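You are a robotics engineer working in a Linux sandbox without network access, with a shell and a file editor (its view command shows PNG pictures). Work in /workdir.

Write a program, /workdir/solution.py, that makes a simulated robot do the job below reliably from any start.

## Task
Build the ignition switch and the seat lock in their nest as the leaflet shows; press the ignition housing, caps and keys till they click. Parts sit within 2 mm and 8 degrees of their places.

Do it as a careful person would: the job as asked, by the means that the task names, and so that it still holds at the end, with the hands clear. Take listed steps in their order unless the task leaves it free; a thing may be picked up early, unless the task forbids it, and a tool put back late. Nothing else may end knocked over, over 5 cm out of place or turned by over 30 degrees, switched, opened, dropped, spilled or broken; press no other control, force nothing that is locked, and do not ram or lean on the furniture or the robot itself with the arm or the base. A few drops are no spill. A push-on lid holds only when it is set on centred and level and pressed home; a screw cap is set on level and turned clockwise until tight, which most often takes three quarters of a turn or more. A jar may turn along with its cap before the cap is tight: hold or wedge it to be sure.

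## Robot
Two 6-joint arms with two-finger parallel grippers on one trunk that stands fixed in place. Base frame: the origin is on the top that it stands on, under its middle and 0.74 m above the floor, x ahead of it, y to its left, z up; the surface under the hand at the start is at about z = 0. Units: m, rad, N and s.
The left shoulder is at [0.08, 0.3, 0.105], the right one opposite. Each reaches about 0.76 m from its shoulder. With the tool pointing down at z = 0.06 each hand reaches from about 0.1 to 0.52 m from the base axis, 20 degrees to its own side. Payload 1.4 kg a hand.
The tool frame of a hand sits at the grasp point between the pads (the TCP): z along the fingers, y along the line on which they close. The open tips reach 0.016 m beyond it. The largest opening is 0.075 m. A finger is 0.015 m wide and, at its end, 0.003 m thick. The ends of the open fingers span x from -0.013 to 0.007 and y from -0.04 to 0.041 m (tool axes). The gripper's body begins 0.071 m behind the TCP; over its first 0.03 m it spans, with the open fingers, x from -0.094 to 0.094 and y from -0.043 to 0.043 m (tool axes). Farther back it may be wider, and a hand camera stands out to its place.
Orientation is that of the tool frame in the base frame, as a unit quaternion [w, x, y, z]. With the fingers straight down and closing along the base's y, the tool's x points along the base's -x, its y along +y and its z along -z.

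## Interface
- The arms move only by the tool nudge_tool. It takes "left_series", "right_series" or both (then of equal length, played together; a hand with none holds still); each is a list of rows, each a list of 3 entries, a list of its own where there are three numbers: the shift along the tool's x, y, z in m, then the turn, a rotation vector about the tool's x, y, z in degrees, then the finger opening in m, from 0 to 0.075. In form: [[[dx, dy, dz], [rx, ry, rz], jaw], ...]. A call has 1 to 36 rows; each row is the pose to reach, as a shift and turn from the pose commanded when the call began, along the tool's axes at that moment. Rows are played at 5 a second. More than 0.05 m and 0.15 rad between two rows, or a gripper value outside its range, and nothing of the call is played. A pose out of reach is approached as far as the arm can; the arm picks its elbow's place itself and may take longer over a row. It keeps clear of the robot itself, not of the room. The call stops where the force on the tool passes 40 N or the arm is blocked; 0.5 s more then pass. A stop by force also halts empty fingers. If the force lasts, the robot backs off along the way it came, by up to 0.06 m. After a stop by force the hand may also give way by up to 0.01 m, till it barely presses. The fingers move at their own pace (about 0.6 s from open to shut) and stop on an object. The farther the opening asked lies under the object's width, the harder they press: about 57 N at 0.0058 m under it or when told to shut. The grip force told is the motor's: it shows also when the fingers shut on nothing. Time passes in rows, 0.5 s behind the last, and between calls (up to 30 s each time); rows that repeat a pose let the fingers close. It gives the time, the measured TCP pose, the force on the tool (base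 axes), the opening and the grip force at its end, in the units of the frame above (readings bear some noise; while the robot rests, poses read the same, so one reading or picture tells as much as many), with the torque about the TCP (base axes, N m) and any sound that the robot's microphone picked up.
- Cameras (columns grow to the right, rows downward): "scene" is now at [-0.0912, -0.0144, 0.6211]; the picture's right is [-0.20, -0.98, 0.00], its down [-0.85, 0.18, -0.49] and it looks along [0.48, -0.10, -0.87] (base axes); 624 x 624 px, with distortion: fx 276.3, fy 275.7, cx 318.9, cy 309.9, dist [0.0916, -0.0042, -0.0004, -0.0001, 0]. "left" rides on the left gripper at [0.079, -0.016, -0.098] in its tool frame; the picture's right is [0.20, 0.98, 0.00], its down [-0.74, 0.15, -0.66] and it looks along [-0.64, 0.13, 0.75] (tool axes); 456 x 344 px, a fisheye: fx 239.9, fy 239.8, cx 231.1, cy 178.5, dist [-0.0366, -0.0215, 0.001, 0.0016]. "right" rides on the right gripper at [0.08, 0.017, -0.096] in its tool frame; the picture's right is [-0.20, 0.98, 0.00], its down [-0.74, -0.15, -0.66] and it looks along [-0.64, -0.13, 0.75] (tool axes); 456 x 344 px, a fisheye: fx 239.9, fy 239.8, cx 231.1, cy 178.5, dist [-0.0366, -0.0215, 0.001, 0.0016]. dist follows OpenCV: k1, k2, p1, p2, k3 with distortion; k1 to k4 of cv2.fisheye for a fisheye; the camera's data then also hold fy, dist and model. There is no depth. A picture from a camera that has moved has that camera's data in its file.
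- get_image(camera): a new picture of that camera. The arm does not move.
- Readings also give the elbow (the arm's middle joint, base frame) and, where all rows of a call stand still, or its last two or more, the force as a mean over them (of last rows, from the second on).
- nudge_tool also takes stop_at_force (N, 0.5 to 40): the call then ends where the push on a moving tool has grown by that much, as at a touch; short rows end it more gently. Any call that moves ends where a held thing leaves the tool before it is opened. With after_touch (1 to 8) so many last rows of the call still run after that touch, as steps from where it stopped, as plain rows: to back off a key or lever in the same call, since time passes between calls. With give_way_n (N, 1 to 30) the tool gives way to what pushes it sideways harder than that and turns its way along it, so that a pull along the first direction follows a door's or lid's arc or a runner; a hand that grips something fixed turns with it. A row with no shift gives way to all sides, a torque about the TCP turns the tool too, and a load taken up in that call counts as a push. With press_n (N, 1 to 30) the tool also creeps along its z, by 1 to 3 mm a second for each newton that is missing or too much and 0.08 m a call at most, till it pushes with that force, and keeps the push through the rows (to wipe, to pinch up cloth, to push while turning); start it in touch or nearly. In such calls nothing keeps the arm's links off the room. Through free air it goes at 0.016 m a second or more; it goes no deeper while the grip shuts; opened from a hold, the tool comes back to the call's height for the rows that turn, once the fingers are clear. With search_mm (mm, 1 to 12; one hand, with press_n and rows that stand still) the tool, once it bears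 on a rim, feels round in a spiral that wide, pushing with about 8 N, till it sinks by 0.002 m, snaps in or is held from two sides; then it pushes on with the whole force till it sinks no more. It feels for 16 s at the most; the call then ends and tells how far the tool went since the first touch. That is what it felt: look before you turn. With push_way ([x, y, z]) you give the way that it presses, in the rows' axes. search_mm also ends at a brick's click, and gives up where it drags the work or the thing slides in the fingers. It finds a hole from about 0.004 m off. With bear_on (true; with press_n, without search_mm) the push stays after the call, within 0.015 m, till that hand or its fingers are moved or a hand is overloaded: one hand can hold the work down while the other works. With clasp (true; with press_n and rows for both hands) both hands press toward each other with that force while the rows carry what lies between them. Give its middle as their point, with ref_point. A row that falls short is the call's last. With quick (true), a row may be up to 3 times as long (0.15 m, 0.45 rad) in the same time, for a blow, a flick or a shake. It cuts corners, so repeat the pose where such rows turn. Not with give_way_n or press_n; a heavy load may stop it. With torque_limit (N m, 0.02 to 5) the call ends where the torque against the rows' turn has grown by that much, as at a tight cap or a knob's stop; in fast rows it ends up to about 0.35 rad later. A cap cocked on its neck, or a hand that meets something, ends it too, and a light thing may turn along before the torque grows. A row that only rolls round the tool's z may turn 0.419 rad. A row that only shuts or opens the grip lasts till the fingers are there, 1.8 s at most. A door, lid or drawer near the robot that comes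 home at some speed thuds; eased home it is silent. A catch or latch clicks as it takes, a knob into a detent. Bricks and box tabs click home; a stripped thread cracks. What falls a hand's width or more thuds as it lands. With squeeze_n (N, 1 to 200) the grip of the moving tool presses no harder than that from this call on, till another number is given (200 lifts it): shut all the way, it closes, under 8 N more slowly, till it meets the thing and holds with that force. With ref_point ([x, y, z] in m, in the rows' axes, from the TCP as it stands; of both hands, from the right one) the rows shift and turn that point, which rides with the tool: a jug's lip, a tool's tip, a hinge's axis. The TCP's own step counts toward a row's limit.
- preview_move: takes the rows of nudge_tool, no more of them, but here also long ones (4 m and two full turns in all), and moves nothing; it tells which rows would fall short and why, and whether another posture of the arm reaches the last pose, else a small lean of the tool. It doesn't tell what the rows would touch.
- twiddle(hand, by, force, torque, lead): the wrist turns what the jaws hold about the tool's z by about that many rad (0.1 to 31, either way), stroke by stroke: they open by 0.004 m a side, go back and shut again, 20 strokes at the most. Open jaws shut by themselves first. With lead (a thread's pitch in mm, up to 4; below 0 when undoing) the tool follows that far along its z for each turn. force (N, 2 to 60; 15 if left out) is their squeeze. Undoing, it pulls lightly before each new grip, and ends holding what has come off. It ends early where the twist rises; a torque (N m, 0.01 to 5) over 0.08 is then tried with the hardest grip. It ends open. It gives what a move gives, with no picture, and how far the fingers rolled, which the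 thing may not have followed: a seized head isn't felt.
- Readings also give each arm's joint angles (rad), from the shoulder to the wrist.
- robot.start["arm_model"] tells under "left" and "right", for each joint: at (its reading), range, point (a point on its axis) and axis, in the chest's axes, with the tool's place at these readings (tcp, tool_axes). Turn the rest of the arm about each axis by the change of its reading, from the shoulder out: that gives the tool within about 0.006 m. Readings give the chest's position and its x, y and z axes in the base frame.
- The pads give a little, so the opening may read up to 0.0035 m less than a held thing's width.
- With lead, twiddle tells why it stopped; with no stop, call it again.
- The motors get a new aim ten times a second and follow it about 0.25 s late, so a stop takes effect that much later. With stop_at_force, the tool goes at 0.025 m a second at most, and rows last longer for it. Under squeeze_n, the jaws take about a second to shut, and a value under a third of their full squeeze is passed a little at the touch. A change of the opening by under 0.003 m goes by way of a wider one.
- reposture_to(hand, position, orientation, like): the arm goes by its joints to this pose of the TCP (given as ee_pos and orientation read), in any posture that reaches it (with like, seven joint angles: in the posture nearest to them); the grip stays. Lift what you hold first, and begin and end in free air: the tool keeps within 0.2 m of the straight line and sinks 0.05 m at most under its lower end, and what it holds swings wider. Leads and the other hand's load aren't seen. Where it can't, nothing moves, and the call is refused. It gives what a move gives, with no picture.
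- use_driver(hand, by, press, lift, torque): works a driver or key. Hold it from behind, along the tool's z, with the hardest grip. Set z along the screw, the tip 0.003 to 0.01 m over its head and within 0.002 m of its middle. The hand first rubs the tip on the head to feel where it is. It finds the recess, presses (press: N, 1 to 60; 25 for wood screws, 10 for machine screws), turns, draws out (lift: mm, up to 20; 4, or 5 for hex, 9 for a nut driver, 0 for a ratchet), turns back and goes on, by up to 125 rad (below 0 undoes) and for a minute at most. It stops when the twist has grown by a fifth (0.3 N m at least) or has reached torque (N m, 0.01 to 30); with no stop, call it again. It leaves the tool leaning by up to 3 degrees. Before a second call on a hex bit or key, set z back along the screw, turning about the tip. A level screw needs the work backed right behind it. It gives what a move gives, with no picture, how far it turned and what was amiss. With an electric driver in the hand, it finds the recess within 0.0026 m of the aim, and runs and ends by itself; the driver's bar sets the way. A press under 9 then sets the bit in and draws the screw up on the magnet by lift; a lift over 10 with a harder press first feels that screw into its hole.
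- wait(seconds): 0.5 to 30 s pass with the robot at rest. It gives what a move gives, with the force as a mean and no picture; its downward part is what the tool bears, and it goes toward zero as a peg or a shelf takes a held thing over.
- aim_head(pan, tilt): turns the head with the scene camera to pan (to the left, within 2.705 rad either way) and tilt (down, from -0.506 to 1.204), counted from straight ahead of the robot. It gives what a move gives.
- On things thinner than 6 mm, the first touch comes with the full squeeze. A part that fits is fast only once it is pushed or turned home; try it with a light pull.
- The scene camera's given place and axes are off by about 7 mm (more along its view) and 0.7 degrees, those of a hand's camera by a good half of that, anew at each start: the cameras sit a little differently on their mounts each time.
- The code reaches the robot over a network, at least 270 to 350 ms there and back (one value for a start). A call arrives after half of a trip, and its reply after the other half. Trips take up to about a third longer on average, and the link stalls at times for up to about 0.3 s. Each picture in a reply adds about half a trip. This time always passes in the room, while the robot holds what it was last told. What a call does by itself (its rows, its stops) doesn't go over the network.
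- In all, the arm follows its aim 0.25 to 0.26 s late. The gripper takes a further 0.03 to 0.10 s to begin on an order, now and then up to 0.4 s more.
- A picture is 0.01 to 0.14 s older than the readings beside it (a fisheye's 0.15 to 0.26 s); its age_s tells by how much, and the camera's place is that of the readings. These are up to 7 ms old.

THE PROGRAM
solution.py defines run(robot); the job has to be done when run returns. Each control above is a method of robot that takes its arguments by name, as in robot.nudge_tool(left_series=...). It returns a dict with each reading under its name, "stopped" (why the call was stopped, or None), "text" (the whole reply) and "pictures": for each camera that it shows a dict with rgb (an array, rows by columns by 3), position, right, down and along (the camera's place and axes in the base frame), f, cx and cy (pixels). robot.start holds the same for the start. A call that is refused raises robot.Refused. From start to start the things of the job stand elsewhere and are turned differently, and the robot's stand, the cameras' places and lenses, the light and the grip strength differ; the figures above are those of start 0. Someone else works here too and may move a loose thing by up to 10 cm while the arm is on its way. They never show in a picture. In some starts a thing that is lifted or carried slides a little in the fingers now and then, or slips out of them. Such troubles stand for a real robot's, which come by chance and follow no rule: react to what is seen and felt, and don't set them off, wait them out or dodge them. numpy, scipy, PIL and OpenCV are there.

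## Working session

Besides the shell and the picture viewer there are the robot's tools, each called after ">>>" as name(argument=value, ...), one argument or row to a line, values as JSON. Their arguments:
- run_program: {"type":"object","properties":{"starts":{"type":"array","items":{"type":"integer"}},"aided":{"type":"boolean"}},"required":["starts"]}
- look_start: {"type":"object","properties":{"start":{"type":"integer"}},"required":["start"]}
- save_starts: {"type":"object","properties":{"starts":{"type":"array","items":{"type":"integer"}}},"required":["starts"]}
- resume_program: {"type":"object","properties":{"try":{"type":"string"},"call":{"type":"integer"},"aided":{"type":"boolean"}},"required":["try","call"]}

Start 0 reads:
clock: 0.0
left_ee_pos: [0.3954, 0.2958, 0.1226]
left_orientation: [-0.006, 0.0, 1.0, -0.003]
left_force: [-0.8, 0.1, 0.2]
left_wrist_torque: [-0.02, -0.04, -0.02]
left_opening: 0.0751
left_grasp_force: 0.1
left_joint angles: [0.009, 0.433, 0.0, 1.307, 1.414, 1.566, 0.01]
left_elbow: [0.1894, 0.297, 0.3467]
right_ee_pos: [0.3943, -0.2958, 0.1262]
right_orientation: [-0.012, 0.0, 1.0, 0.004]
right_force: [0.5, 0.0, 0.0]
right_wrist_torque: [0.03, -0.01, -0.01]
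right_opening: 0.0751
right_grasp_force: 0.1
right_joint angles: [0.007, 0.44, 0.0, 1.285, 1.44, 1.564, 0.007]
right_elbow: [0.1943, -0.2993, 0.3466]
chest position: [-0.0001, 0.0, 0.1051]
chest axes: [[1.0, 0.0, 0.0], [0.0, 1.0, 0.0], [0.0, 0.0, 1.0]]
head pan, tilt: [-0.206, 1.052]
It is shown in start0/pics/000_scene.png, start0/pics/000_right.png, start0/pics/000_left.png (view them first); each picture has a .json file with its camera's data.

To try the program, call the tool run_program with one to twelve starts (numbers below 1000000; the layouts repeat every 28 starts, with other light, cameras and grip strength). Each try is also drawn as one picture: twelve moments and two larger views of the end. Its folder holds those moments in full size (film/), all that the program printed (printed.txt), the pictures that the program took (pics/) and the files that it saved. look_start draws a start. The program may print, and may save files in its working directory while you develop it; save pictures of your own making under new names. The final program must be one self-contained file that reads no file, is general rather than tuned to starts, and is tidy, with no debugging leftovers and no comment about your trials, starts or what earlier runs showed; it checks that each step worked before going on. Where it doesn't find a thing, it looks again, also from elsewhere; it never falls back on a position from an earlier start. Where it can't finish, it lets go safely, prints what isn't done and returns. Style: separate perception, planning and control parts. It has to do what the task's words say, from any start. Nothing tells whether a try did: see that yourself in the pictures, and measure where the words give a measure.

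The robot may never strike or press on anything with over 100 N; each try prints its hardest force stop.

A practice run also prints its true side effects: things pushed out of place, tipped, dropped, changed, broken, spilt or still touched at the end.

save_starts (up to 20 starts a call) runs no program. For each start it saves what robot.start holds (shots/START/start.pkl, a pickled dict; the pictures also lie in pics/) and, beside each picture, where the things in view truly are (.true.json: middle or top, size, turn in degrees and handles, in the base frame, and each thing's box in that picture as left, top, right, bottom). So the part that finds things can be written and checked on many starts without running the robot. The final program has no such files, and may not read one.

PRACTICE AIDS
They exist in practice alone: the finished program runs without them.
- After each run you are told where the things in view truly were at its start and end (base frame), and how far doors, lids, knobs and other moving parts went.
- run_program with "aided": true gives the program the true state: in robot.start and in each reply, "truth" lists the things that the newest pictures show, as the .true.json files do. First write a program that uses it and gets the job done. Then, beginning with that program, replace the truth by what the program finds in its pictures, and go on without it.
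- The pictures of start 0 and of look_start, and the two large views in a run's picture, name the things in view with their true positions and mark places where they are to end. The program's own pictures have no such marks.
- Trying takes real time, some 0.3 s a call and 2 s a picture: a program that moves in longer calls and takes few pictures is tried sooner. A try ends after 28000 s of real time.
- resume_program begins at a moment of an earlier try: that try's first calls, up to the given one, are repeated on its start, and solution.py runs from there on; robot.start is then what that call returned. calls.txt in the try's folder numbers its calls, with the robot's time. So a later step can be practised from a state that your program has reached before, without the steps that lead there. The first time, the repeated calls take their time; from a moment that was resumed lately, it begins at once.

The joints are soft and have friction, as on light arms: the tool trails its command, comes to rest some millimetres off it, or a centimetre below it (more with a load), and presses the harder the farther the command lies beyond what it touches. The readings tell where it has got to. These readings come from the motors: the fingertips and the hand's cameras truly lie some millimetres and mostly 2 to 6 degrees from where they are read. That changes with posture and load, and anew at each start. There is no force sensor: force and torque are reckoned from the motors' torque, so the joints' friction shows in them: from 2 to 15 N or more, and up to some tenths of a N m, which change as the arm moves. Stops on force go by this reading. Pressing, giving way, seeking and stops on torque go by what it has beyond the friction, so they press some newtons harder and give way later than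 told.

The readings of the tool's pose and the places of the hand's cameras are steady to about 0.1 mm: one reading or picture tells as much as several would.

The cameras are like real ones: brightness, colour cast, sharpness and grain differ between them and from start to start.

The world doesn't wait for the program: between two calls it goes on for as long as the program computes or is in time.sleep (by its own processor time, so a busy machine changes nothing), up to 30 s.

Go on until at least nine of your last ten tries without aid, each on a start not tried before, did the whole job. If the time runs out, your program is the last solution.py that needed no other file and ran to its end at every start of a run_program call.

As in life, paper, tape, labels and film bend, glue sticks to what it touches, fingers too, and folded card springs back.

```bash
cd /workdir; ls -laR . | head -50; nproc; free -g; python3 -c "import numpy, scipy, cv2, PIL; print(numpy.__version__, scipy.__version__, cv2.__version__, PIL.__version__)"; pip list 2>/dev/null
```

```text
.:
total 16
drwxr-xr-x  4 agent agent 4096 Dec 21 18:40 .
drwxr-xr-x 22 root  root  4096 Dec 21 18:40 ..
drwxr-xr-x  2 agent agent 4096 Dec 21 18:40 pics
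drwxr-xr-x  3 agent agent 4096 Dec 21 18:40 start0

./pics:
total 8
drwxr-xr-x 2 agent agent 4096 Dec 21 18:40 .
drwxr-xr-x 4 agent agent 4096 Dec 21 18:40 ..

./start0:
total 12
drwxr-xr-x 3 agent agent 4096 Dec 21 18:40 .
drwxr-xr-x 4 agent agent 4096 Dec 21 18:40 ..
drwxr-xr-x 2 agent agent 4096 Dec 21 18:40 pics

./start0/pics:
total 844
drwxr-xr-x 2 agent agent   4096 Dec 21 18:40 .
drwxr-xr-x 3 agent agent   4096 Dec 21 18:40 ..
-rw-r--r-- 1 agent agent    272 Jan  1  1970 000_left.json
-rw-r--r-- 1 agent agent 177640 Jan  1  1970 000_left.png
-rw-r--r-- 1 agent agent    275 Jan  1  1970 000_right.json
-rw-r--r-- 1 agent agent 199149 Jan  1  1970 000_right.png
-rw-r--r-- 1 agent agent    279 Jan  1  1970 000_scene.json
-rw-r--r-- 1 agent agent 459256 Jan  1  1970 000_scene.png
2
               total        used        free      shared  buff/cache   available
Mem:               3           0           3           0           0           3
Swap:              0           0           0
2.3.5 1.16.1 4.12.0 12.3.0
```

View /workdir/start0/pics/000_scene.png

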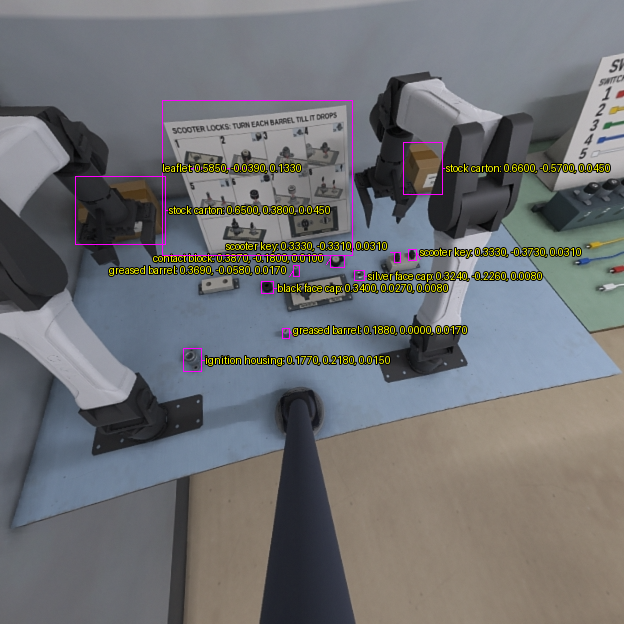

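View /workdir/start0/pics/000_right.png

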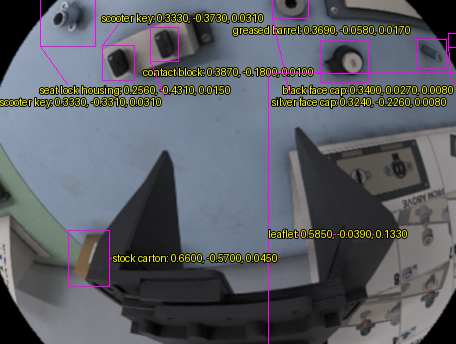

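View /workdir/start0/pics/000_left.png

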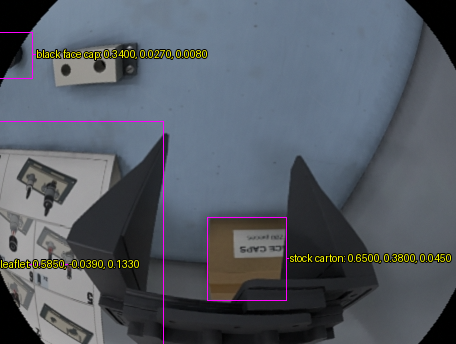

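>>> save_starts(
  starts=[0,1,2,3,4,5,6,7,8,9,10,11,12,13],
)

```text
shots/0: start.pkl, pics/000_scene.true.json, pics/000_right.true.json, pics/000_left.true.json
shots/1: start.pkl, pics/000_scene.true.json, pics/000_right.true.json, pics/000_left.true.json
shots/2: start.pkl, pics/000_scene.true.json, pics/000_right.true.json, pics/000_left.true.json
shots/3: start.pkl, pics/000_scene.true.json, pics/000_right.true.json, pics/000_left.true.json
shots/4: start.pkl, pics/000_scene.true.json, pics/000_right.true.json, pics/000_left.true.json
shots/5: start.pkl, pics/000_scene.true.json, pics/000_right.true.json, pics/000_left.true.json
shots/6: start.pkl, pics/000_scene.true.json, pics/000_right.true.json, pics/000_left.true.json
shots/7: start.pkl, pics/000_scene.true.json, pics/000_right.true.json, pics/000_left.true.json
shots/8: start.pkl, pics/000_scene.true.json, pics/000_right.true.json, pics/000_left.true.json
shots/9: start.pkl, pics/000_scene.true.json, pics/000_right.true.json, pics/000_left.true.json
shots/10: start.pkl, pics/000_scene.true.json, pics/000_right.true.json, pics/000_left.true.json
shots/11: start.pkl, pics/000_scene.true.json, pics/000_right.true.json, pics/000_left.true.json
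shots/12: start.pkl, pics/000_scene.true.json, pics/000_right.true.json, pics/000_left.true.json
shots/13: start.pkl, pics/000_scene.true.json, pics/000_right.true.json, pics/000_left.true.json
```

```bash
cd /workdir; cat start0/pics/*.json; ls -R shots | head -40
```

```text
{"position": [0.3165, 0.2795, 0.2207], "right": [-0.2036, 0.979, -0.0012], "down": [0.746, 0.156, 0.6474], "along": [0.6341, 0.1309, -0.7621], "f": 239.9, "cx": 231.1, "cy": 178.5, "fy": 239.8, "dist": [-0.0366, -0.0215, 0.001, 0.0016], "model": "fisheye", "age_s": 0.207}{"position": [0.3158, -0.2804, 0.2232], "right": [0.203, 0.9791, 0.0028], "down": [0.7533, -0.1581, 0.6383], "along": [0.6254, -0.1275, -0.7698], "f": 239.9, "cx": 231.1, "cy": 178.5, "fy": 239.8, "dist": [-0.0366, -0.0215, 0.001, 0.0016], "model": "fisheye", "age_s": 0.197}{"position": [-0.0912, -0.0144, 0.6211], "right": [-0.2049, -0.9788, 0.0], "down": [-0.8505, 0.178, -0.495], "along": [0.4845, -0.1014, -0.8689], "f": 276.3, "cx": 318.9, "cy": 309.9, "fy": 275.7, "dist": [0.0916, -0.0042, -0.0004, -0.0001, 0], "model": "radial", "age_s": 0.018}shots:
0
1
10
11
12
13
2
3
4
5
6
7
8
9

shots/0:
pics
start.pkl

shots/0/pics:
000_left.json
000_left.png
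000_left.true.json
000_right.json
000_right.png
000_right.true.json
000_scene.json
000_scene.png
000_scene.true.json

shots/1:
pics
start.pkl

shots/1/pics:
000_left.json
000_left.png
000_left.true.json
000_right.json
```

```bash
cd /workdir; cat shots/0/pics/*.true.json; echo; python3 -c "
import pickle
d=pickle.load(open('shots/0/start.pkl','rb'))
for k,v in d.items():
    if k=='pictures':
        for c,p in v.items(): print(c,{a:(b.shape if hasattr(b,'shape') and b.size>20 else b) for a,b in p.items()})
    else: print(k,repr(v))
"
python3 -c "
from PIL import Image
im=Image.open('/workdir/shots/0/pics/000_scene.png').crop((140,80,460,400)).resize((1280,1280),Image.LANCZOS); im.save('/tmp/a.png')"
```

```text
{"time_s": 0.0, "things": [{"name": "contact block", "centre": [0.387, -0.18, 0.01], "size": [0.03, 0.039, 0.019], "yaw": 18.0, "tilt": 0, "foot_top_z": [0.0, 0.019]}, {"name": "seat lock housing", "centre": [0.256, -0.431, 0.015], "size": [0.042, 0.028, 0.029], "yaw": -177.0, "tilt": 0, "foot_top_z": [0.0, 0.029]}, {"name": "greased barrel", "centre": [0.188, 0.0, 0.017], "size": [0.015, 0.015, 0.034], "yaw": 46.0, "tilt": 0, "foot_top_z": [0.0, 0.034]}, {"name": "greased barrel", "centre": [0.369, -0.058, 0.017], "size": [0.015, 0.015, 0.034], "yaw": 121.0, "tilt": 0, "foot_top_z": [0.0, 0.034]}, {"name": "ignition housing", "centre": [0.177, 0.218, 0.015], "size": [0.059, 0.028, 0.029], "yaw": -167.0, "tilt": 0, "foot_top_z": [0.0, 0.029]}, {"name": "black face cap", "centre": [0.34, 0.027, 0.008], "size": [0.028, 0.028, 0.016], "yaw": 103.0, "tilt": 0, "foot_top_z": [0.0, 0.016], "box": [-4, 32, 32, 78]}, {"name": "silver face cap", "centre": [0.324, -0.226, 0.008], "size": [0.024, 0.024, 0.015], "yaw": 14.0, "tilt": 0, "foot_top_z": [0.0, 0.015]}, {"name":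 "scooter key", "centre": [0.333, -0.331, 0.031], "size": [0.006, 0.024, 0.051], "yaw": -90.0, "tilt": 0, "foot_top_z": [0.006, 0.056]}, {"name": "scooter key", "centre": [0.333, -0.373, 0.031], "size": [0.006, 0.024, 0.051], "yaw": -90.0, "tilt": 0, "foot_top_z": [0.006, 0.056]}, {"name": "stock carton", "centre": [0.65, 0.38, 0.045], "size": [0.16, 0.12, 0.09], "yaw": -84.0, "tilt": 0, "foot_top_z": [0.0, 0.09], "box": [207, 217, 286, 300]}, {"name": "leaflet", "centre": [0.585, -0.039, 0.133], "size": [0.42, 0.193, 0.265], "yaw": -90.0, "tilt": 0, "foot_top_z": [0.0, 0.265], "box": [-19, 121, 163, 402]}, {"name": "stock carton", "centre": [0.66, -0.57, 0.045], "size": [0.16, 0.12, 0.09], "yaw": -94.0, "tilt": 0, "foot_top_z": [0.0, 0.09]}]}{"time_s": 0.0, "things": [{"name": "contact block", "centre": [0.387, -0.18, 0.01], "size": [0.03, 0.039, 0.019], "yaw": 18.0, "tilt": 0, "foot_top_z": [0.0, 0.019], "box": [320, 40, 368, 82]}, {"name": "seat lock housing", "centre": [0.256, -0.431, 0.015], "size": [0.042, 0.028, 0.029], "yaw": -177.0, "tilt": 0, "foot_top_z": [0.0, 0.029], "box": [40, -12, 95, 46]}, {"name": "greased barrel", "centre": [0.188, 0.0, 0.017], "size": [0.015, 0.015, 0.034], "yaw": 46.0, "tilt": 0, "foot_top_z": [0.0, 0.034]}, {"name": "greased barrel", "centre": [0.369, -0.058, 0.017], "size": [0.015, 0.015, 0.034], "yaw": 121.0, "tilt": 0, "foot_top_z": [0.0, 0.034], "box": [417, 39, 446, 68]}, {"name": "ignition housing", "centre": [0.177, 0.218, 0.015], "size": [0.059, 0.028, 0.029], "yaw": -167.0, "tilt": 0, "foot_top_z": [0.0, 0.029]}, {"name": "black face cap", "centre": [0.34, 0.027, 0.008], "size": [0.028, 0.028, 0.016], "yaw": 103.0, "tilt": 0, "foot_top_z": [0.0, 0.016], "box": [448, 33, 456, 47]}, {"name": "silver face cap", "centre": [0.324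, -0.226, 0.008], "size": [0.024, 0.024, 0.015], "yaw": 14.0, "tilt": 0, "foot_top_z": [0.0, 0.015], "box": [272, -11, 308, 18]}, {"name": "scooter key", "centre": [0.333, -0.331, 0.031], "size": [0.006, 0.024, 0.051], "yaw": -90.0, "tilt": 0, "foot_top_z": [0.006, 0.056], "box": [150, 27, 178, 61]}, {"name": "scooter key", "centre": [0.333, -0.373, 0.031], "size": [0.006, 0.024, 0.051], "yaw": -90.0, "tilt": 0, "foot_top_z": [0.006, 0.056], "box": [102, 45, 134, 80]}, {"name": "stock carton", "centre": [0.65, 0.38, 0.045], "size": [0.16, 0.12, 0.09], "yaw": -84.0, "tilt": 0, "foot_top_z": [0.0, 0.09]}, {"name": "leaflet", "centre": [0.585, -0.039, 0.133], "size": [0.42, 0.193, 0.265], "yaw": -90.0, "tilt": 0, "foot_top_z": [0.0, 0.265], "box": [268, 73, 478, 400]}, {"name": "stock carton", "centre": [0.66, -0.57, 0.045], "size": [0.16, 0.12, 0.09], "yaw": -94.0, "tilt": 0, "foot_top_z": [0.0, 0.09], "box": [68, 230, 109, 286]}]}{"time_s": 0.0, "things": [{"name": "contact block", "centre": [0.387, -0.18, 0.01], "size": [0.03, 0.039, 0.019], "yaw": 18.0, "tilt": 0, "foot_top_z": [0.0, 0.019], "box": [330, 255, 344, 267]}, {"name": "seat lock housing", "centre": [0.256, -0.431, 0.015], "size": [0.042, 0.028, 0.029], "yaw": -177.0, "tilt": 0, "foot_top_z": [0.0, 0.029]}, {"name": "greased barrel", "centre": [0.188, 0.0, 0.017], "size": [0.015, 0.015, 0.034], "yaw": 46.0, "tilt": 0, "foot_top_z": [0.0, 0.034], "box": [282, 328, 289, 338]}, {"name": "greased barrel", "centre": [0.369, -0.058, 0.017], "size": [0.015, 0.015, 0.034], "yaw": 121.0, "tilt": 0, "foot_top_z": [0.0, 0.034], "box": [293, 265, 299, 276]}, {"name": "ignition housing", "centre": [0.177, 0.218, 0.015], "size": [0.059, 0.028, 0.029], "yaw": -167.0, "tilt": 0, "foot_top_z": [0.0, 0.029], "box": [183, 348,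 201, 371]}, {"name": "black face cap", "centre": [0.34, 0.027, 0.008], "size": [0.028, 0.028, 0.016], "yaw": 103.0, "tilt": 0, "foot_top_z": [0.0, 0.016], "box": [261, 281, 273, 293]}, {"name": "silver face cap", "centre": [0.324, -0.226, 0.008], "size": [0.024, 0.024, 0.015], "yaw": 14.0, "tilt": 0, "foot_top_z": [0.0, 0.015], "box": [354, 270, 364, 280]}, {"name": "scooter key", "centre": [0.333, -0.331, 0.031], "size": [0.006, 0.024, 0.051], "yaw": -90.0, "tilt": 0, "foot_top_z": [0.006, 0.056], "box": [394, 252, 400, 262]}, {"name": "scooter key", "centre": [0.333, -0.373, 0.031], "size": [0.006, 0.024, 0.051], "yaw": -90.0, "tilt": 0, "foot_top_z": [0.006, 0.056], "box": [408, 249, 416, 260]}, {"name": "stock carton", "centre": [0.65, 0.38, 0.045], "size": [0.16, 0.12, 0.09], "yaw": -84.0, "tilt": 0, "foot_top_z": [0.0, 0.09], "box": [75, 176, 165, 244]}, {"name": "leaflet", "centre": [0.585, -0.039, 0.133], "size": [0.42, 0.193, 0.265], "yaw": -90.0, "tilt": 0, "foot_top_z": [0.0, 0.265], "box": [162, 100, 352, 255]}, {"name": "stock carton", "centre": [0.66, -0.57, 0.045], "size": [0.16, 0.12, 0.09], "yaw": -94.0, "tilt": 0, "foot_top_z": [0.0, 0.09], "box": [403, 142, 442, 194]}]}
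stopped None
text 'clock: 0.0\nleft_ee_pos: [0.3954, 0.2958, 0.1226]\nleft_orientation: [-0.006, 0.0, 1.0, -0.003]\nleft_force: [-0.8, 0.1, 0.2]\nleft_wrist_torque: [-0.02, -0.04, -0.02]\nleft_opening: 0.0751\nleft_grasp_force: 0.1\nleft_joint angles: [0.009, 0.433, 0.0, 1.307, 1.414, 1.566, 0.01]\nleft_elbow: [0.1894, 0.297, 0.3467]\nright_ee_pos: [0.3943, -0.2958, 0.1262]\nright_orientation: [-0.012, 0.0, 1.0, 0.004]\nright_force: [0.5, 0.0, 0.0]\nright_wrist_torque: [0.03, -0.01, -0.01]\nright_opening: 0.0751\nright_grasp_force: 0.1\nright_joint angles: [0.007, 0.44, 0.0, 1.285, 1.44, 1.564, 0.007]\nright_elbow: [0.1943, -0.2993, 0.3466]\nchest position: [-0.0001, 0.0, 0.1051]\nchest axes: [[1.0, 0.0, 0.0], [0.0, 1.0, 0.0], [0.0, 0.0, 1.0]]\nhead pan, tilt: [-0.206, 1.052]'
clock 0.0
left_ee_pos [0.3954, 0.2958, 0.1226]
left_orientation [-0.006, 0.0, 1.0, -0.003]
left_force [-0.8, 0.1, 0.2]
left_wrist_torque [-0.02, -0.04, -0.02]
left_opening 0.0751
left_grasp_force 0.1
left_joint angles [0.009, 0.433, 0.0, 1.307, 1.414, 1.566, 0.01]
left_elbow [0.1894, 0.297, 0.3467]
right_ee_pos [0.3943, -0.2958, 0.1262]
right_orientation [-0.012, 0.0, 1.0, 0.004]
right_force [0.5, 0.0, 0.0]
right_wrist_torque [0.03, -0.01, -0.01]
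right_opening 0.0751
right_grasp_force 0.1
right_joint angles [0.007, 0.44, 0.0, 1.285, 1.44, 1.564, 0.007]
right_elbow [0.1943, -0.2993, 0.3466]
chest position [-0.0001, 0.0, 0.1051]
chest axes [[1.0, 0.0, 0.0], [0.0, 1.0, 0.0], [0.0, 0.0, 1.0]]
head pan, tilt [-0.206, 1.052]
scene {'position': array([-0.0912, -0.0144,  0.6211]), 'right': array([-0.2049, -0.9788,  0.    ]), 'down': array([-0.8505,  0.178 , -0.495 ]), 'along': array([ 0.4845, -0.1014, -0.8689]), 'f': 276.3, 'cx': 318.9, 'cy': 309.9, 'fy': 275.7, 'dist': array([ 0.0916, -0.0042, -0.0004, -0.0001,  0.    ]), 'model': 'radial', 'age_s': 0.018, 'rgb': (624, 624, 3)}
right {'position': array([ 0.3158, -0.2804,  0.2232]), 'right': array([0.203 , 0.9791, 0.0028]), 'down': array([ 0.7533, -0.1581,  0.6383]), 'along': array([ 0.6254, -0.1275, -0.7698]), 'f': 239.9, 'cx': 231.1, 'cy': 178.5, 'fy': 239.8, 'dist': array([-0.0366, -0.0215,  0.001 ,  0.0016]), 'model': 'fisheye', 'age_s': 0.197, 'rgb': (344, 456, 3)}
left {'position': array([0.3165, 0.2795, 0.2207]), 'right': array([-0.2036,  0.979 , -0.0012]), 'down': array([0.746 , 0.156 , 0.6474]), 'along': array([ 0.6341,  0.1309, -0.7621]), 'f': 239.9, 'cx': 231.1, 'cy': 178.5, 'fy': 239.8, 'dist': array([-0.0366, -0.0215,  0.001 ,  0.0016]), 'model': 'fisheye', 'age_s': 0.207, 'rgb': (344, 456, 3)}
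arm_model {'left': {'at': [0.0089, 0.43284, 0.0, 1.30795, 1.41354, 1.56591, 0.00977], 'range': [[-2.58309, 3.01942], [-1.53589, 2.05949], [0.0, 0.0], [0.03491, 3.05433], [-1.53589, 1.53589], [0.03491, 3.10669], [-2.05949, 2.05949]], 'point': [[0.06, 0.3, -0.0409], [0.08, 0.2998, 0.0], [0.08, 0.2998, 0.0], [0.1907, 0.2988, 0.2397], [0.4423, 0.2965, 0.2574], [0.4809, 0.2962, 0.1829], [0.441, 0.2964, 0.1481]], 'axis': [[0.0, 0.0, -1.0], [0.009, 1.0, 0.0], [0.0, 0.0, 0.0], [0.009, 1.0, 0.0], [0.009, 1.0, 0.0], [0.9999, -0.009, -0.0127], [0.0128, 0.0049, 0.9999]], 'slides': [False, False, False, False, False, False, False], 'tcp': [0.3953, 0.2957, 0.0176], 'tool_axes': [[-0.9999, -0.0009, 0.0128], [-0.0009, 1.0, -0.0048], [-0.0128, -0.0049, -0.9999]]}, 'right': {'at': [0.00768, 0.44052, 0.0, 1.28474, 1.44042, 1.56382, 0.00733], 'range': [[-2.58309, 3.01942], [-1.53589, 2.05949], [0.0, 0.0], [0.03491, 3.05433], [-1.53589, 1.53589], [0.03491, 3.10669], [-2.05949, 2.05949]], 'point': [[0.06, -0.3, -0.0409], [0.08, -0.2998, 0.0], [0.08, -0.2998, 0.0], [0.1926, -0.299, 0.2388], [0.4439, -0.2971, 0.2604], [0.4816, -0.2968, 0.1855], [0.4412, -0.2969, 0.1511]], 'axis': [[0.0, 0.0, 1.0], [-0.0076, 1.0, 0.0], [0.0, 0.0, 0.0], [-0.0076, 1.0, 0.0], [-0.0076, 1.0, 0.0], [-0.9997, -0.0076, 0.0242], [-0.0242, 0.0068, -0.9997]], 'slides': [False, False, False, False, False, False, False], 'tcp': [0.3941, -0.296, 0.0212], 'tool_axes': [[-0.9997, -0.0003, 0.0242], [-0.0001, 1.0, 0.0068], [-0.0242, 0.0068, -0.9997]]}}
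```

View /tmp/a.png

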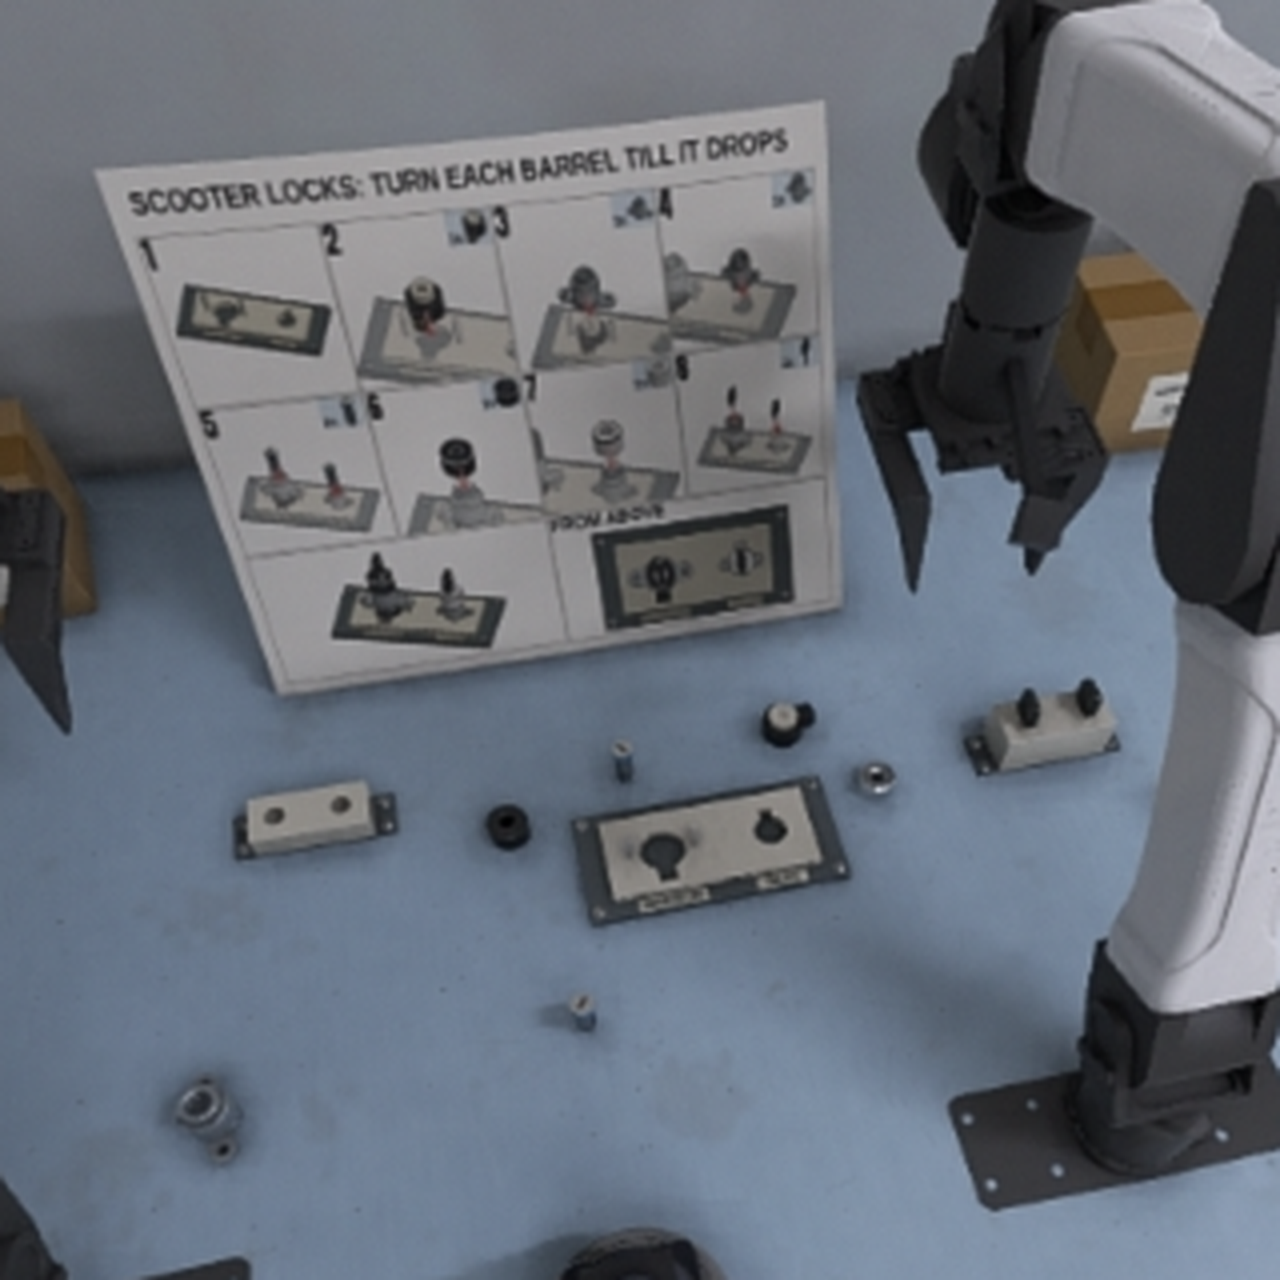

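>>> save_starts(
  starts=[14,15,16,17,18,19,20,21,22,23,24,25,26,27],
)

```text
shots/14: start.pkl, pics/000_scene.true.json, pics/000_right.true.json, pics/000_left.true.json
shots/15: start.pkl, pics/000_scene.true.json, pics/000_right.true.json, pics/000_left.true.json
shots/16: start.pkl, pics/000_scene.true.json, pics/000_right.true.json, pics/000_left.true.json
shots/17: start.pkl, pics/000_scene.true.json, pics/000_right.true.json, pics/000_left.true.json
shots/18: start.pkl, pics/000_scene.true.json, pics/000_right.true.json, pics/000_left.true.json
shots/19: start.pkl, pics/000_scene.true.json, pics/000_right.true.json, pics/000_left.true.json
shots/20: start.pkl, pics/000_scene.true.json, pics/000_right.true.json, pics/000_left.true.json
shots/21: start.pkl, pics/000_scene.true.json, pics/000_right.true.json, pics/000_left.true.json
shots/22: start.pkl, pics/000_scene.true.json, pics/000_right.true.json, pics/000_left.true.json
shots/23: start.pkl, pics/000_scene.true.json, pics/000_right.true.json, pics/000_left.true.json
shots/24: start.pkl, pics/000_scene.true.json, pics/000_right.true.json, pics/000_left.true.json
shots/25: start.pkl, pics/000_scene.true.json, pics/000_right.true.json, pics/000_left.true.json
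shots/26: start.pkl, pics/000_scene.true.json, pics/000_right.true.json, pics/000_left.true.json
shots/27: start.pkl, pics/000_scene.true.json, pics/000_right.true.json, pics/000_left.true.json
```

```bash
cd /workdir; python3 -c "
import json,pickle
for s in range(28):
    t=json.load(open(f'shots/{s}/pics/000_scene.true.json'))['things']
    d=pickle.load(open(f'shots/{s}/start.pkl','rb'))
    print(s,d['head pan, tilt'],d['left_ee_pos'],d['right_ee_pos'], d['pictures']['scene']['position'])
    print('   ',' | '.join('%s %.3f %.3f %.3f y%d'%(''.join(w[0] for w in x['name'].split()),*x['centre'],x['yaw'])+(' T%d'%x['tilt'] if x['tilt'] else '') for x in t))
from PIL import Image
W=Image.new('RGB',(4*480,4*320))
for s in range(16):
    W.paste(Image.open(f'shots/{s}/pics/000_scene.png').crop((70,110,550,430)),((s%4)*480,(s//4)*320))
W.save('/tmp/a.png')
"
```

```text
0 [-0.206, 1.052] [0.3954, 0.2958, 0.1226] [0.3943, -0.2958, 0.1262] [-0.0912 -0.0144  0.6211]
    cb 0.387 -0.180 0.010 y18 | slh 0.256 -0.431 0.015 y-177 | gb 0.188 0.000 0.017 y46 | gb 0.369 -0.058 0.017 y121 | ih 0.177 0.218 0.015 y-167 | bfc 0.340 0.027 0.008 y103 | sfc 0.324 -0.226 0.008 y14 | sk 0.333 -0.331 0.031 y-90 | sk 0.333 -0.373 0.031 y-90 | sc 0.650 0.380 0.045 y-84 | l 0.585 -0.039 0.133 y-90 | sc 0.660 -0.570 0.045 y-94
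1 [-0.042, 1.148] [0.3964, 0.2955, 0.132] [0.3926, -0.2956, 0.1275] [-0.097  -0.0027  0.6146]
    cb 0.371 -0.154 0.010 y-11 | slh 0.413 0.061 0.015 y-157 | gb 0.304 0.293 0.017 y76 | gb 0.458 0.240 0.017 y-153 | ih 0.297 0.123 0.015 y72 | bfc 0.298 0.202 0.008 y-147 | sfc 0.183 0.077 0.008 y-50 | sk 0.333 -0.281 0.031 y-90 | sk 0.333 -0.323 0.031 y-90 | sc 0.650 0.430 0.045 y-84 | l 0.592 -0.029 0.133 y-99 | sc 0.660 -0.520 0.045 y-94
2 [0.002, 1.124] [0.3961, 0.2955, 0.1219] [0.3949, -0.2956, 0.1257] [-0.0951  0.      0.6163]
    cb 0.128 -0.039 0.010 y64 | slh 0.370 -0.180 0.015 y-51 | gb 0.014 0.177 0.017 y-120 | gb 0.389 0.050 0.017 y139 | ih 0.165 0.129 0.015 y80 | bfc 0.278 -0.111 0.008 y-128 | sfc 0.271 0.152 0.008 y87 | sk 0.283 -0.231 0.031 y-90 | sk 0.283 -0.273 0.031 y-90 | sc 0.600 0.480 0.045 y-84 | sc 0.610 -0.470 0.045 y-94 | l 0.549 0.045 0.133 y-85
3 [-0.023, 1.005] [0.3979, 0.2953, 0.1136] [0.3962, -0.2955, 0.1242] [-0.0863 -0.0017  0.6245]
    cb 0.287 0.284 0.010 y173 | slh 0.166 0.048 0.015 y-179 | gb 0.336 0.079 0.017 y47 | gb 0.315 0.192 0.017 y-34 | ih 0.198 0.107 0.015 y-29 | bfc 0.399 -0.028 0.008 y63 | sfc 0.436 0.115 0.008 y-92 | sk 0.333 -0.281 0.031 y-90 | sk 0.333 -0.323 0.031 y-90 | sc 0.650 0.430 0.045 y-84 | l 0.585 0.004 0.133 y-88 | sc 0.660 -0.520 0.045 y-94
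4 [0.03, 0.942] [0.3972, 0.2952, 0.126] [0.3968, -0.295, 0.1243] [-0.0821  0.0024  0.6293]
    cb 0.227 0.129 0.010 y43 | slh 0.356 0.103 0.015 y-157 | gb 0.134 -0.070 0.017 y54 | gb 0.397 0.216 0.017 y-166 | ih 0.285 0.320 0.015 y-119 | bfc 0.343 -0.206 0.008 y158 | sfc 0.135 -0.009 0.008 y30 | sk 0.333 -0.281 0.031 y-90 | sk 0.333 -0.323 0.031 y-90 | sc 0.650 0.430 0.045 y-84 | l 0.560 -0.016 0.133 y-96 | sc 0.660 -0.520 0.045 y-94
5 [-0.188, 0.951] [0.3968, 0.2954, 0.1214] [0.397, -0.2948, 0.1241] [-0.084  -0.0145  0.6287]
    cb 0.378 -0.264 0.010 y-165 | slh 0.174 -0.127 0.015 y11 | gb 0.354 0.017 0.017 y121 | gb 0.432 0.209 0.017 y61 | ih 0.092 -0.066 0.015 y175 | bfc 0.140 0.038 0.008 y42 | sfc 0.398 -0.066 0.008 y-31 | sk 0.333 -0.331 0.031 y-90 | sk 0.333 -0.373 0.031 y-90 | l 0.597 -0.167 0.133 y-94 | sc 0.650 0.380 0.045 y-84 | sc 0.660 -0.570 0.045 y-94
6 [0.009, 1.08] [0.3972, 0.2959, 0.1211] [0.3962, -0.2962, 0.1243] [-9.180e-02  6.000e-04  6.192e-01]
    cb 0.134 0.078 0.010 y-177 | slh 0.255 -0.213 0.015 y-14 | gb 0.376 0.140 0.017 y-4 | gb 0.410 0.043 0.017 y-101 | ih 0.238 0.136 0.015 y95 | bfc 0.348 -0.076 0.008 y16 | sfc 0.418 -0.048 0.008 y-149 | sk 0.333 -0.181 0.031 y-90 | sk 0.333 -0.223 0.031 y-90 | l 0.570 0.113 0.133 y-95 | sc 0.660 -0.420 0.045 y-94 | sc 0.650 0.530 0.045 y-84
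7 [-0.059, 1.075] [0.3968, 0.2952, 0.1211] [0.3986, -0.2955, 0.1242] [-0.0914 -0.004   0.6196]
    cb 0.468 0.202 0.010 y67 | slh 0.319 -0.384 0.015 y-35 | gb 0.110 0.031 0.017 y-136 | gb 0.340 0.102 0.017 y-65 | ih 0.375 -0.183 0.015 y54 | bfc 0.190 0.292 0.008 y78 | sfc 0.189 0.024 0.008 y155 | sk 0.333 -0.281 0.031 y-90 | sk 0.333 -0.323 0.031 y-90 | l 0.540 -0.118 0.133 y-85 | sc 0.650 0.430 0.045 y-84 | sc 0.660 -0.520 0.045 y-94
8 [0.052, 1.077] [0.3965, 0.2957, 0.1279] [0.3938, -0.2961, 0.1281] [-0.0915  0.0036  0.6194]
    cb 0.241 0.250 0.010 y-54 | slh 0.386 -0.083 0.015 y118 | gb 0.175 0.099 0.017 y-24 | gb 0.179 0.010 0.017 y-87 | ih 0.405 0.064 0.015 y-44 | bfc 0.419 0.180 0.008 y178 | sfc 0.357 0.183 0.008 y-6 | sk 0.333 -0.181 0.031 y-90 | sk 0.333 -0.223 0.031 y-90 | sc 0.660 -0.420 0.045 y-94 | l 0.603 0.045 0.133 y-93 | sc 0.650 0.530 0.045 y-84
9 [-0.042, 0.965] [0.397, 0.2959, 0.1216] [0.397, -0.2958, 0.1243] [-0.0836 -0.0032  0.6275]
    cb 0.453 0.252 0.010 y166 | slh 0.165 0.203 0.015 y93 | gb 0.409 0.116 0.017 y126 | gb 0.350 0.168 0.017 y-167 | ih 0.197 0.074 0.015 y-143 | bfc 0.168 -0.010 0.008 y40 | sfc 0.287 -0.147 0.008 y-174 | sk 0.333 -0.231 0.031 y-90 | sk 0.333 -0.273 0.031 y-90 | sc 0.650 0.480 0.045 y-84 | sc 0.660 -0.470 0.045 y-94 | l 0.616 0.001 0.133 y-90
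10 [0.073, 1.112] [0.3973, 0.2952, 0.1075] [0.397, -0.2952, 0.125] [-0.0943  0.0048  0.6171]
    cb 0.369 0.202 0.010 y85 | slh 0.388 0.050 0.015 y-3 | gb 0.126 0.180 0.017 y-44 | gb 0.309 0.287 0.017 y-84 | ih 0.152 0.102 0.015 y-28 | bfc 0.361 -0.102 0.008 y-148 | sfc 0.149 0.034 0.008 y-36 | sk 0.333 -0.181 0.031 y-90 | sk 0.333 -0.223 0.031 y-90 | l 0.572 -0.050 0.133 y-90 | sc 0.660 -0.420 0.045 y-94 | sc 0.650 0.530 0.045 y-84
11 [0.002, 0.963] [0.3959, 0.2955, 0.1216] [0.3977, -0.2955, 0.1245] [-0.0834  0.      0.6277]
    cb 0.177 0.214 0.010 y159 | slh 0.194 0.022 0.015 y166 | gb 0.158 0.098 0.017 y159 | gb 0.434 -0.172 0.017 y-162 | ih 0.273 -0.204 0.015 y179 | bfc 0.177 -0.075 0.008 y92 | sfc 0.133 -0.045 0.008 y2 | sk 0.333 -0.281 0.031 y-90 | sk 0.333 -0.323 0.031 y-90 | sc 0.650 0.430 0.045 y-84 | l 0.569 0.014 0.133 y-86 | sc 0.660 -0.520 0.045 y-94
12 [0.044, 1.063] [0.3962, 0.2957, 0.121] [0.3964, -0.296, 0.1241] [-0.0905  0.0031  0.6203]
    cb 0.375 0.131 0.010 y23 | slh 0.325 -0.094 0.015 y77 | gb 0.239 0.157 0.017 y16 | gb 0.186 -0.007 0.017 y-149 | ih 0.304 0.356 0.015 y20 | bfc 0.390 0.053 0.008 y-100 | sfc 0.276 -0.164 0.008 y-76 | sk 0.283 -0.231 0.031 y-90 | sk 0.283 -0.273 0.031 y-90 | sc 0.600 0.480 0.045 y-84 | sc 0.610 -0.470 0.045 y-94 | l 0.558 0.031 0.133 y-95
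13 [-0.047, 1.108] [0.3969, 0.2954, 0.1209] [0.396, -0.2954, 0.1243] [-0.094  -0.0031  0.6173]
    cb 0.439 0.029 0.010 y44 | slh 0.232 -0.314 0.015 y122 | gb 0.368 0.034 0.017 y66 | gb 0.443 0.364 0.017 y175 | ih 0.235 -0.166 0.015 y-45 | bfc 0.305 0.171 0.008 y-94 | sfc 0.196 0.099 0.008 y15 | sk 0.333 -0.231 0.031 y-90 | sk 0.333 -0.273 0.031 y-90 | sc 0.650 0.480 0.045 y-84 | sc 0.660 -0.470 0.045 y-94 | l 0.603 0.037 0.133 y-90
14 [0.173, 0.915] [0.3964, 0.2951, 0.1206] [0.3967, -0.2955, 0.1239] [-0.0814  0.0137  0.6315]
    cb 0.169 0.018 0.010 y-46 | slh 0.333 0.245 0.015 y-136 | gb 0.397 0.467 0.017 y-2 | gb 0.208 0.263 0.017 y176 | ih 0.289 0.366 0.015 y-63 | bfc 0.413 0.134 0.008 y164 | sfc 0.212 -0.168 0.008 y-20 | sk 0.333 -0.131 0.031 y-90 | sk 0.333 -0.173 0.031 y-90 | l 0.557 0.164 0.133 y-94 | sc 0.660 -0.370 0.045 y-94 | sc 0.650 0.580 0.045 y-84
15 [0.031, 0.92] [0.3968, 0.2952, 0.1213] [0.3963, -0.2949, 0.125] [-0.0806  0.0024  0.6311]
    cb 0.317 -0.049 0.010 y39 | slh 0.140 -0.134 0.015 y-146 | gb 0.154 0.188 0.017 y136 | gb 0.375 0.289 0.017 y-38 | ih 0.397 0.207 0.015 y-137 | bfc 0.162 0.050 0.008 y154 | sfc 0.367 0.020 0.008 y-152 | sk 0.283 -0.231 0.031 y-90 | sk 0.283 -0.273 0.031 y-90 | l 0.507 -0.120 0.133 y-89 | sc 0.600 0.480 0.045 y-84 | sc 0.610 -0.470 0.045 y-94
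16 [-0.14, 1.089] [0.3962, 0.2956, 0.1211] [0.3975, -0.2963, 0.1242] [-0.093  -0.0094  0.6186]
    cb 0.157 -0.261 0.010 y-11 | slh 0.269 -0.345 0.015 y90 | gb 0.223 0.117 0.017 y-29 | gb 0.175 -0.077 0.017 y157 | ih 0.089 0.093 0.015 y-93 | bfc 0.160 0.236 0.008 y-115 | sfc 0.195 0.023 0.008 y166 | sk 0.333 -0.281 0.031 y-90 | sk 0.333 -0.323 0.031 y-90 | sc 0.650 0.430 0.045 y-84 | l 0.525 0.013 0.133 y-88 | sc 0.660 -0.520 0.045 y-94
17 [0.112, 1.147] [0.3977, 0.2962, 0.1134] [0.3931, -0.2954, 0.1257] [-0.0972  0.0071  0.6149]
    cb 0.167 0.099 0.010 y179 | slh 0.417 0.016 0.015 y133 | gb 0.307 0.208 0.017 y17 | gb 0.306 0.135 0.017 y-66 | ih 0.260 0.387 0.015 y-89 | bfc 0.181 -0.038 0.008 y-26 | sfc 0.159 -0.228 0.008 y-141 | sk 0.333 -0.231 0.031 y-90 | sk 0.333 -0.273 0.031 y-90 | l 0.582 0.090 0.133 y-88 | sc 0.650 0.480 0.045 y-84 | sc 0.660 -0.470 0.045 y-94
18 [-0.192, 0.977] [0.3969, 0.2956, 0.1211] [0.396, -0.2952, 0.1247] [-0.0858 -0.0144  0.6266]
    cb 0.201 0.092 0.010 y23 | slh 0.382 -0.101 0.015 y-65 | gb 0.211 -0.004 0.017 y1 | gb 0.389 0.031 0.017 y166 | ih 0.302 0.203 0.015 y3 | bfc 0.403 0.161 0.008 y77 | sfc 0.332 0.132 0.008 y-131 | sk 0.333 -0.231 0.031 y-90 | sk 0.333 -0.273 0.031 y-90 | l 0.548 0.091 0.133 y-86 | sc 0.650 0.480 0.045 y-84 | sc 0.660 -0.470 0.045 y-94
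19 [0.291, 1.059] [0.3965, 0.2954, 0.1208] [0.397, -0.2957, 0.1242] [-0.0931  0.0201  0.6207]
    cb 0.213 0.036 0.010 y105 | slh 0.409 0.089 0.015 y-110 | gb 0.317 0.475 0.017 y171 | ih 0.206 0.201 0.015 y102 | bfc 0.150 0.176 0.008 y-34 | sfc 0.165 -0.179 0.008 y-94 | sk 0.333 -0.081 0.031 y-90 | sk 0.333 -0.123 0.031 y-90 | l 0.569 0.169 0.133 y-90 | sc 0.660 -0.320 0.045 y-94 | sc 0.650 0.630 0.045 y-84
20 [-0.056, 1.038] [0.3973, 0.2949, 0.1231] [0.3972, -0.2951, 0.1248] [-0.0888 -0.004   0.622 ]
    cb 0.434 0.081 0.010 y-146 | slh 0.286 0.115 0.015 y-78 | gb 0.401 -0.095 0.017 y180 | gb 0.190 -0.046 0.017 y-47 | ih 0.193 0.203 0.015 y-111 | bfc 0.369 -0.205 0.008 y-16 | sfc 0.208 -0.098 0.008 y-45 | sk 0.333 -0.281 0.031 y-90 | sk 0.333 -0.323 0.031 y-90 | l 0.572 -0.184 0.133 y-86 | sc 0.650 0.430 0.045 y-84 | sc 0.660 -0.520 0.045 y-94
21 [-0.07, 0.923] [0.3966, 0.2958, 0.1151] [0.3977, -0.2953, 0.1276] [-0.081  -0.0055  0.6308]
    cb 0.459 0.298 0.010 y-102 | slh 0.228 -0.179 0.015 y178 | gb 0.529 0.143 0.017 y173 | gb 0.239 0.211 0.017 y71 | ih 0.110 0.118 0.015 y105 | bfc 0.420 0.046 0.008 y-72 | sfc 0.276 0.083 0.008 y-94 | sk 0.333 -0.281 0.031 y-90 | sk 0.333 -0.323 0.031 y-90 | l 0.578 -0.101 0.133 y-87 | sc 0.650 0.430 0.045 y-84 | sc 0.660 -0.520 0.045 y-94
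22 [0.175, 0.857] [0.3976, 0.2954, 0.1228] [0.3956, -0.2957, 0.1245] [-0.0781  0.0145  0.6362]
    cb 0.485 0.350 0.010 y86 | slh 0.429 0.045 0.015 y128 | gb 0.345 0.249 0.017 y146 | gb 0.440 0.163 0.017 y-179 | ih 0.361 0.143 0.015 y121 | bfc 0.352 -0.028 0.008 y119 | sfc 0.211 -0.014 0.008 y-23 | sk 0.333 -0.131 0.031 y-90 | sk 0.333 -0.173 0.031 y-90 | l 0.604 0.095 0.133 y-89 | sc 0.660 -0.370 0.045 y-94 | sc 0.650 0.580 0.045 y-84
23 [0.052, 1.084] [0.3925, 0.2955, 0.1266] [0.3942, -0.2958, 0.1286] [-0.092   0.0035  0.6189]
    cb 0.321 0.177 0.010 y29 | slh 0.274 -0.167 0.015 y-74 | gb 0.222 0.204 0.017 y83 | gb 0.228 -0.034 0.017 y150 | ih 0.426 0.302 0.015 y-129 | bfc 0.096 -0.027 0.008 y-101 | sfc 0.386 0.017 0.008 y41 | sk 0.333 -0.231 0.031 y-90 | sk 0.333 -0.273 0.031 y-90 | l 0.591 0.062 0.133 y-85 | sc 0.650 0.480 0.045 y-84 | sc 0.660 -0.470 0.045 y-94
24 [-0.035, 1.18] [0.3966, 0.2955, 0.1209] [0.3967, -0.2957, 0.1245] [-0.0995 -0.0021  0.6128]
    cb 0.207 0.116 0.010 y-76 | slh 0.098 0.012 0.015 y-91 | gb 0.255 0.152 0.017 y84 | gb 0.283 0.319 0.017 y49 | ih 0.351 0.013 0.015 y180 | bfc 0.353 0.286 0.008 y178 | sfc 0.312 -0.193 0.008 y-100 | sk 0.283 -0.281 0.031 y-90 | sk 0.283 -0.323 0.031 y-90 | l 0.504 -0.082 0.133 y-90 | sc 0.600 0.430 0.045 y-84 | sc 0.610 -0.520 0.045 y-94
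25 [0.087, 1.075] [0.3972, 0.2956, 0.1206] [0.3976, -0.2958, 0.1241] [-0.0915  0.006   0.6196]
    cb 0.400 -0.178 0.010 y-23 | slh 0.146 -0.023 0.015 y94 | gb 0.330 0.165 0.017 y-161 | gb 0.340 0.279 0.017 y-130 | ih 0.430 -0.029 0.015 y58 | bfc 0.251 0.175 0.008 y75 | sfc 0.416 -0.239 0.008 y84 | sk 0.333 -0.231 0.031 y-90 | sk 0.333 -0.273 0.031 y-90 | l 0.592 -0.038 0.133 y-86 | sc 0.650 0.480 0.045 y-84 | sc 0.660 -0.470 0.045 y-94
26 [0.072, 1.117] [0.3967, 0.2952, 0.1301] [0.3972, -0.2954, 0.1245] [-0.0946  0.0047  0.6167]
    cb 0.367 0.039 0.010 y170 | slh 0.115 -0.155 0.015 y-71 | gb 0.327 0.210 0.017 y-67 | gb 0.132 0.227 0.017 y-150 | ih 0.430 -0.008 0.015 y-62 | bfc 0.260 0.151 0.008 y-41 | sfc 0.190 -0.093 0.008 y-8 | sk 0.333 -0.231 0.031 y-90 | sk 0.333 -0.273 0.031 y-90 | l 0.585 -0.040 0.133 y-92 | sc 0.660 -0.470 0.045 y-94 | sc 0.650 0.480 0.045 y-84
27 [0.12, 0.925] [0.3973, 0.2952, 0.121] [0.397, -0.2957, 0.1244] [-0.0815  0.0095  0.6307]
    cb 0.448 0.425 0.010 y-98 | slh 0.339 -0.098 0.015 y83 | gb 0.477 0.316 0.017 y26 | gb 0.256 0.223 0.017 y-71 | ih 0.193 0.147 0.015 y148 | bfc 0.360 0.198 0.008 y-9 | sfc 0.172 -0.232 0.008 y-157 | sk 0.333 -0.181 0.031 y-90 | sk 0.333 -0.223 0.031 y-90 | l 0.559 0.068 0.133 y-82 | sc 0.660 -0.420 0.045 y-94 | sc 0.650 0.530 0.045 y-84
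```

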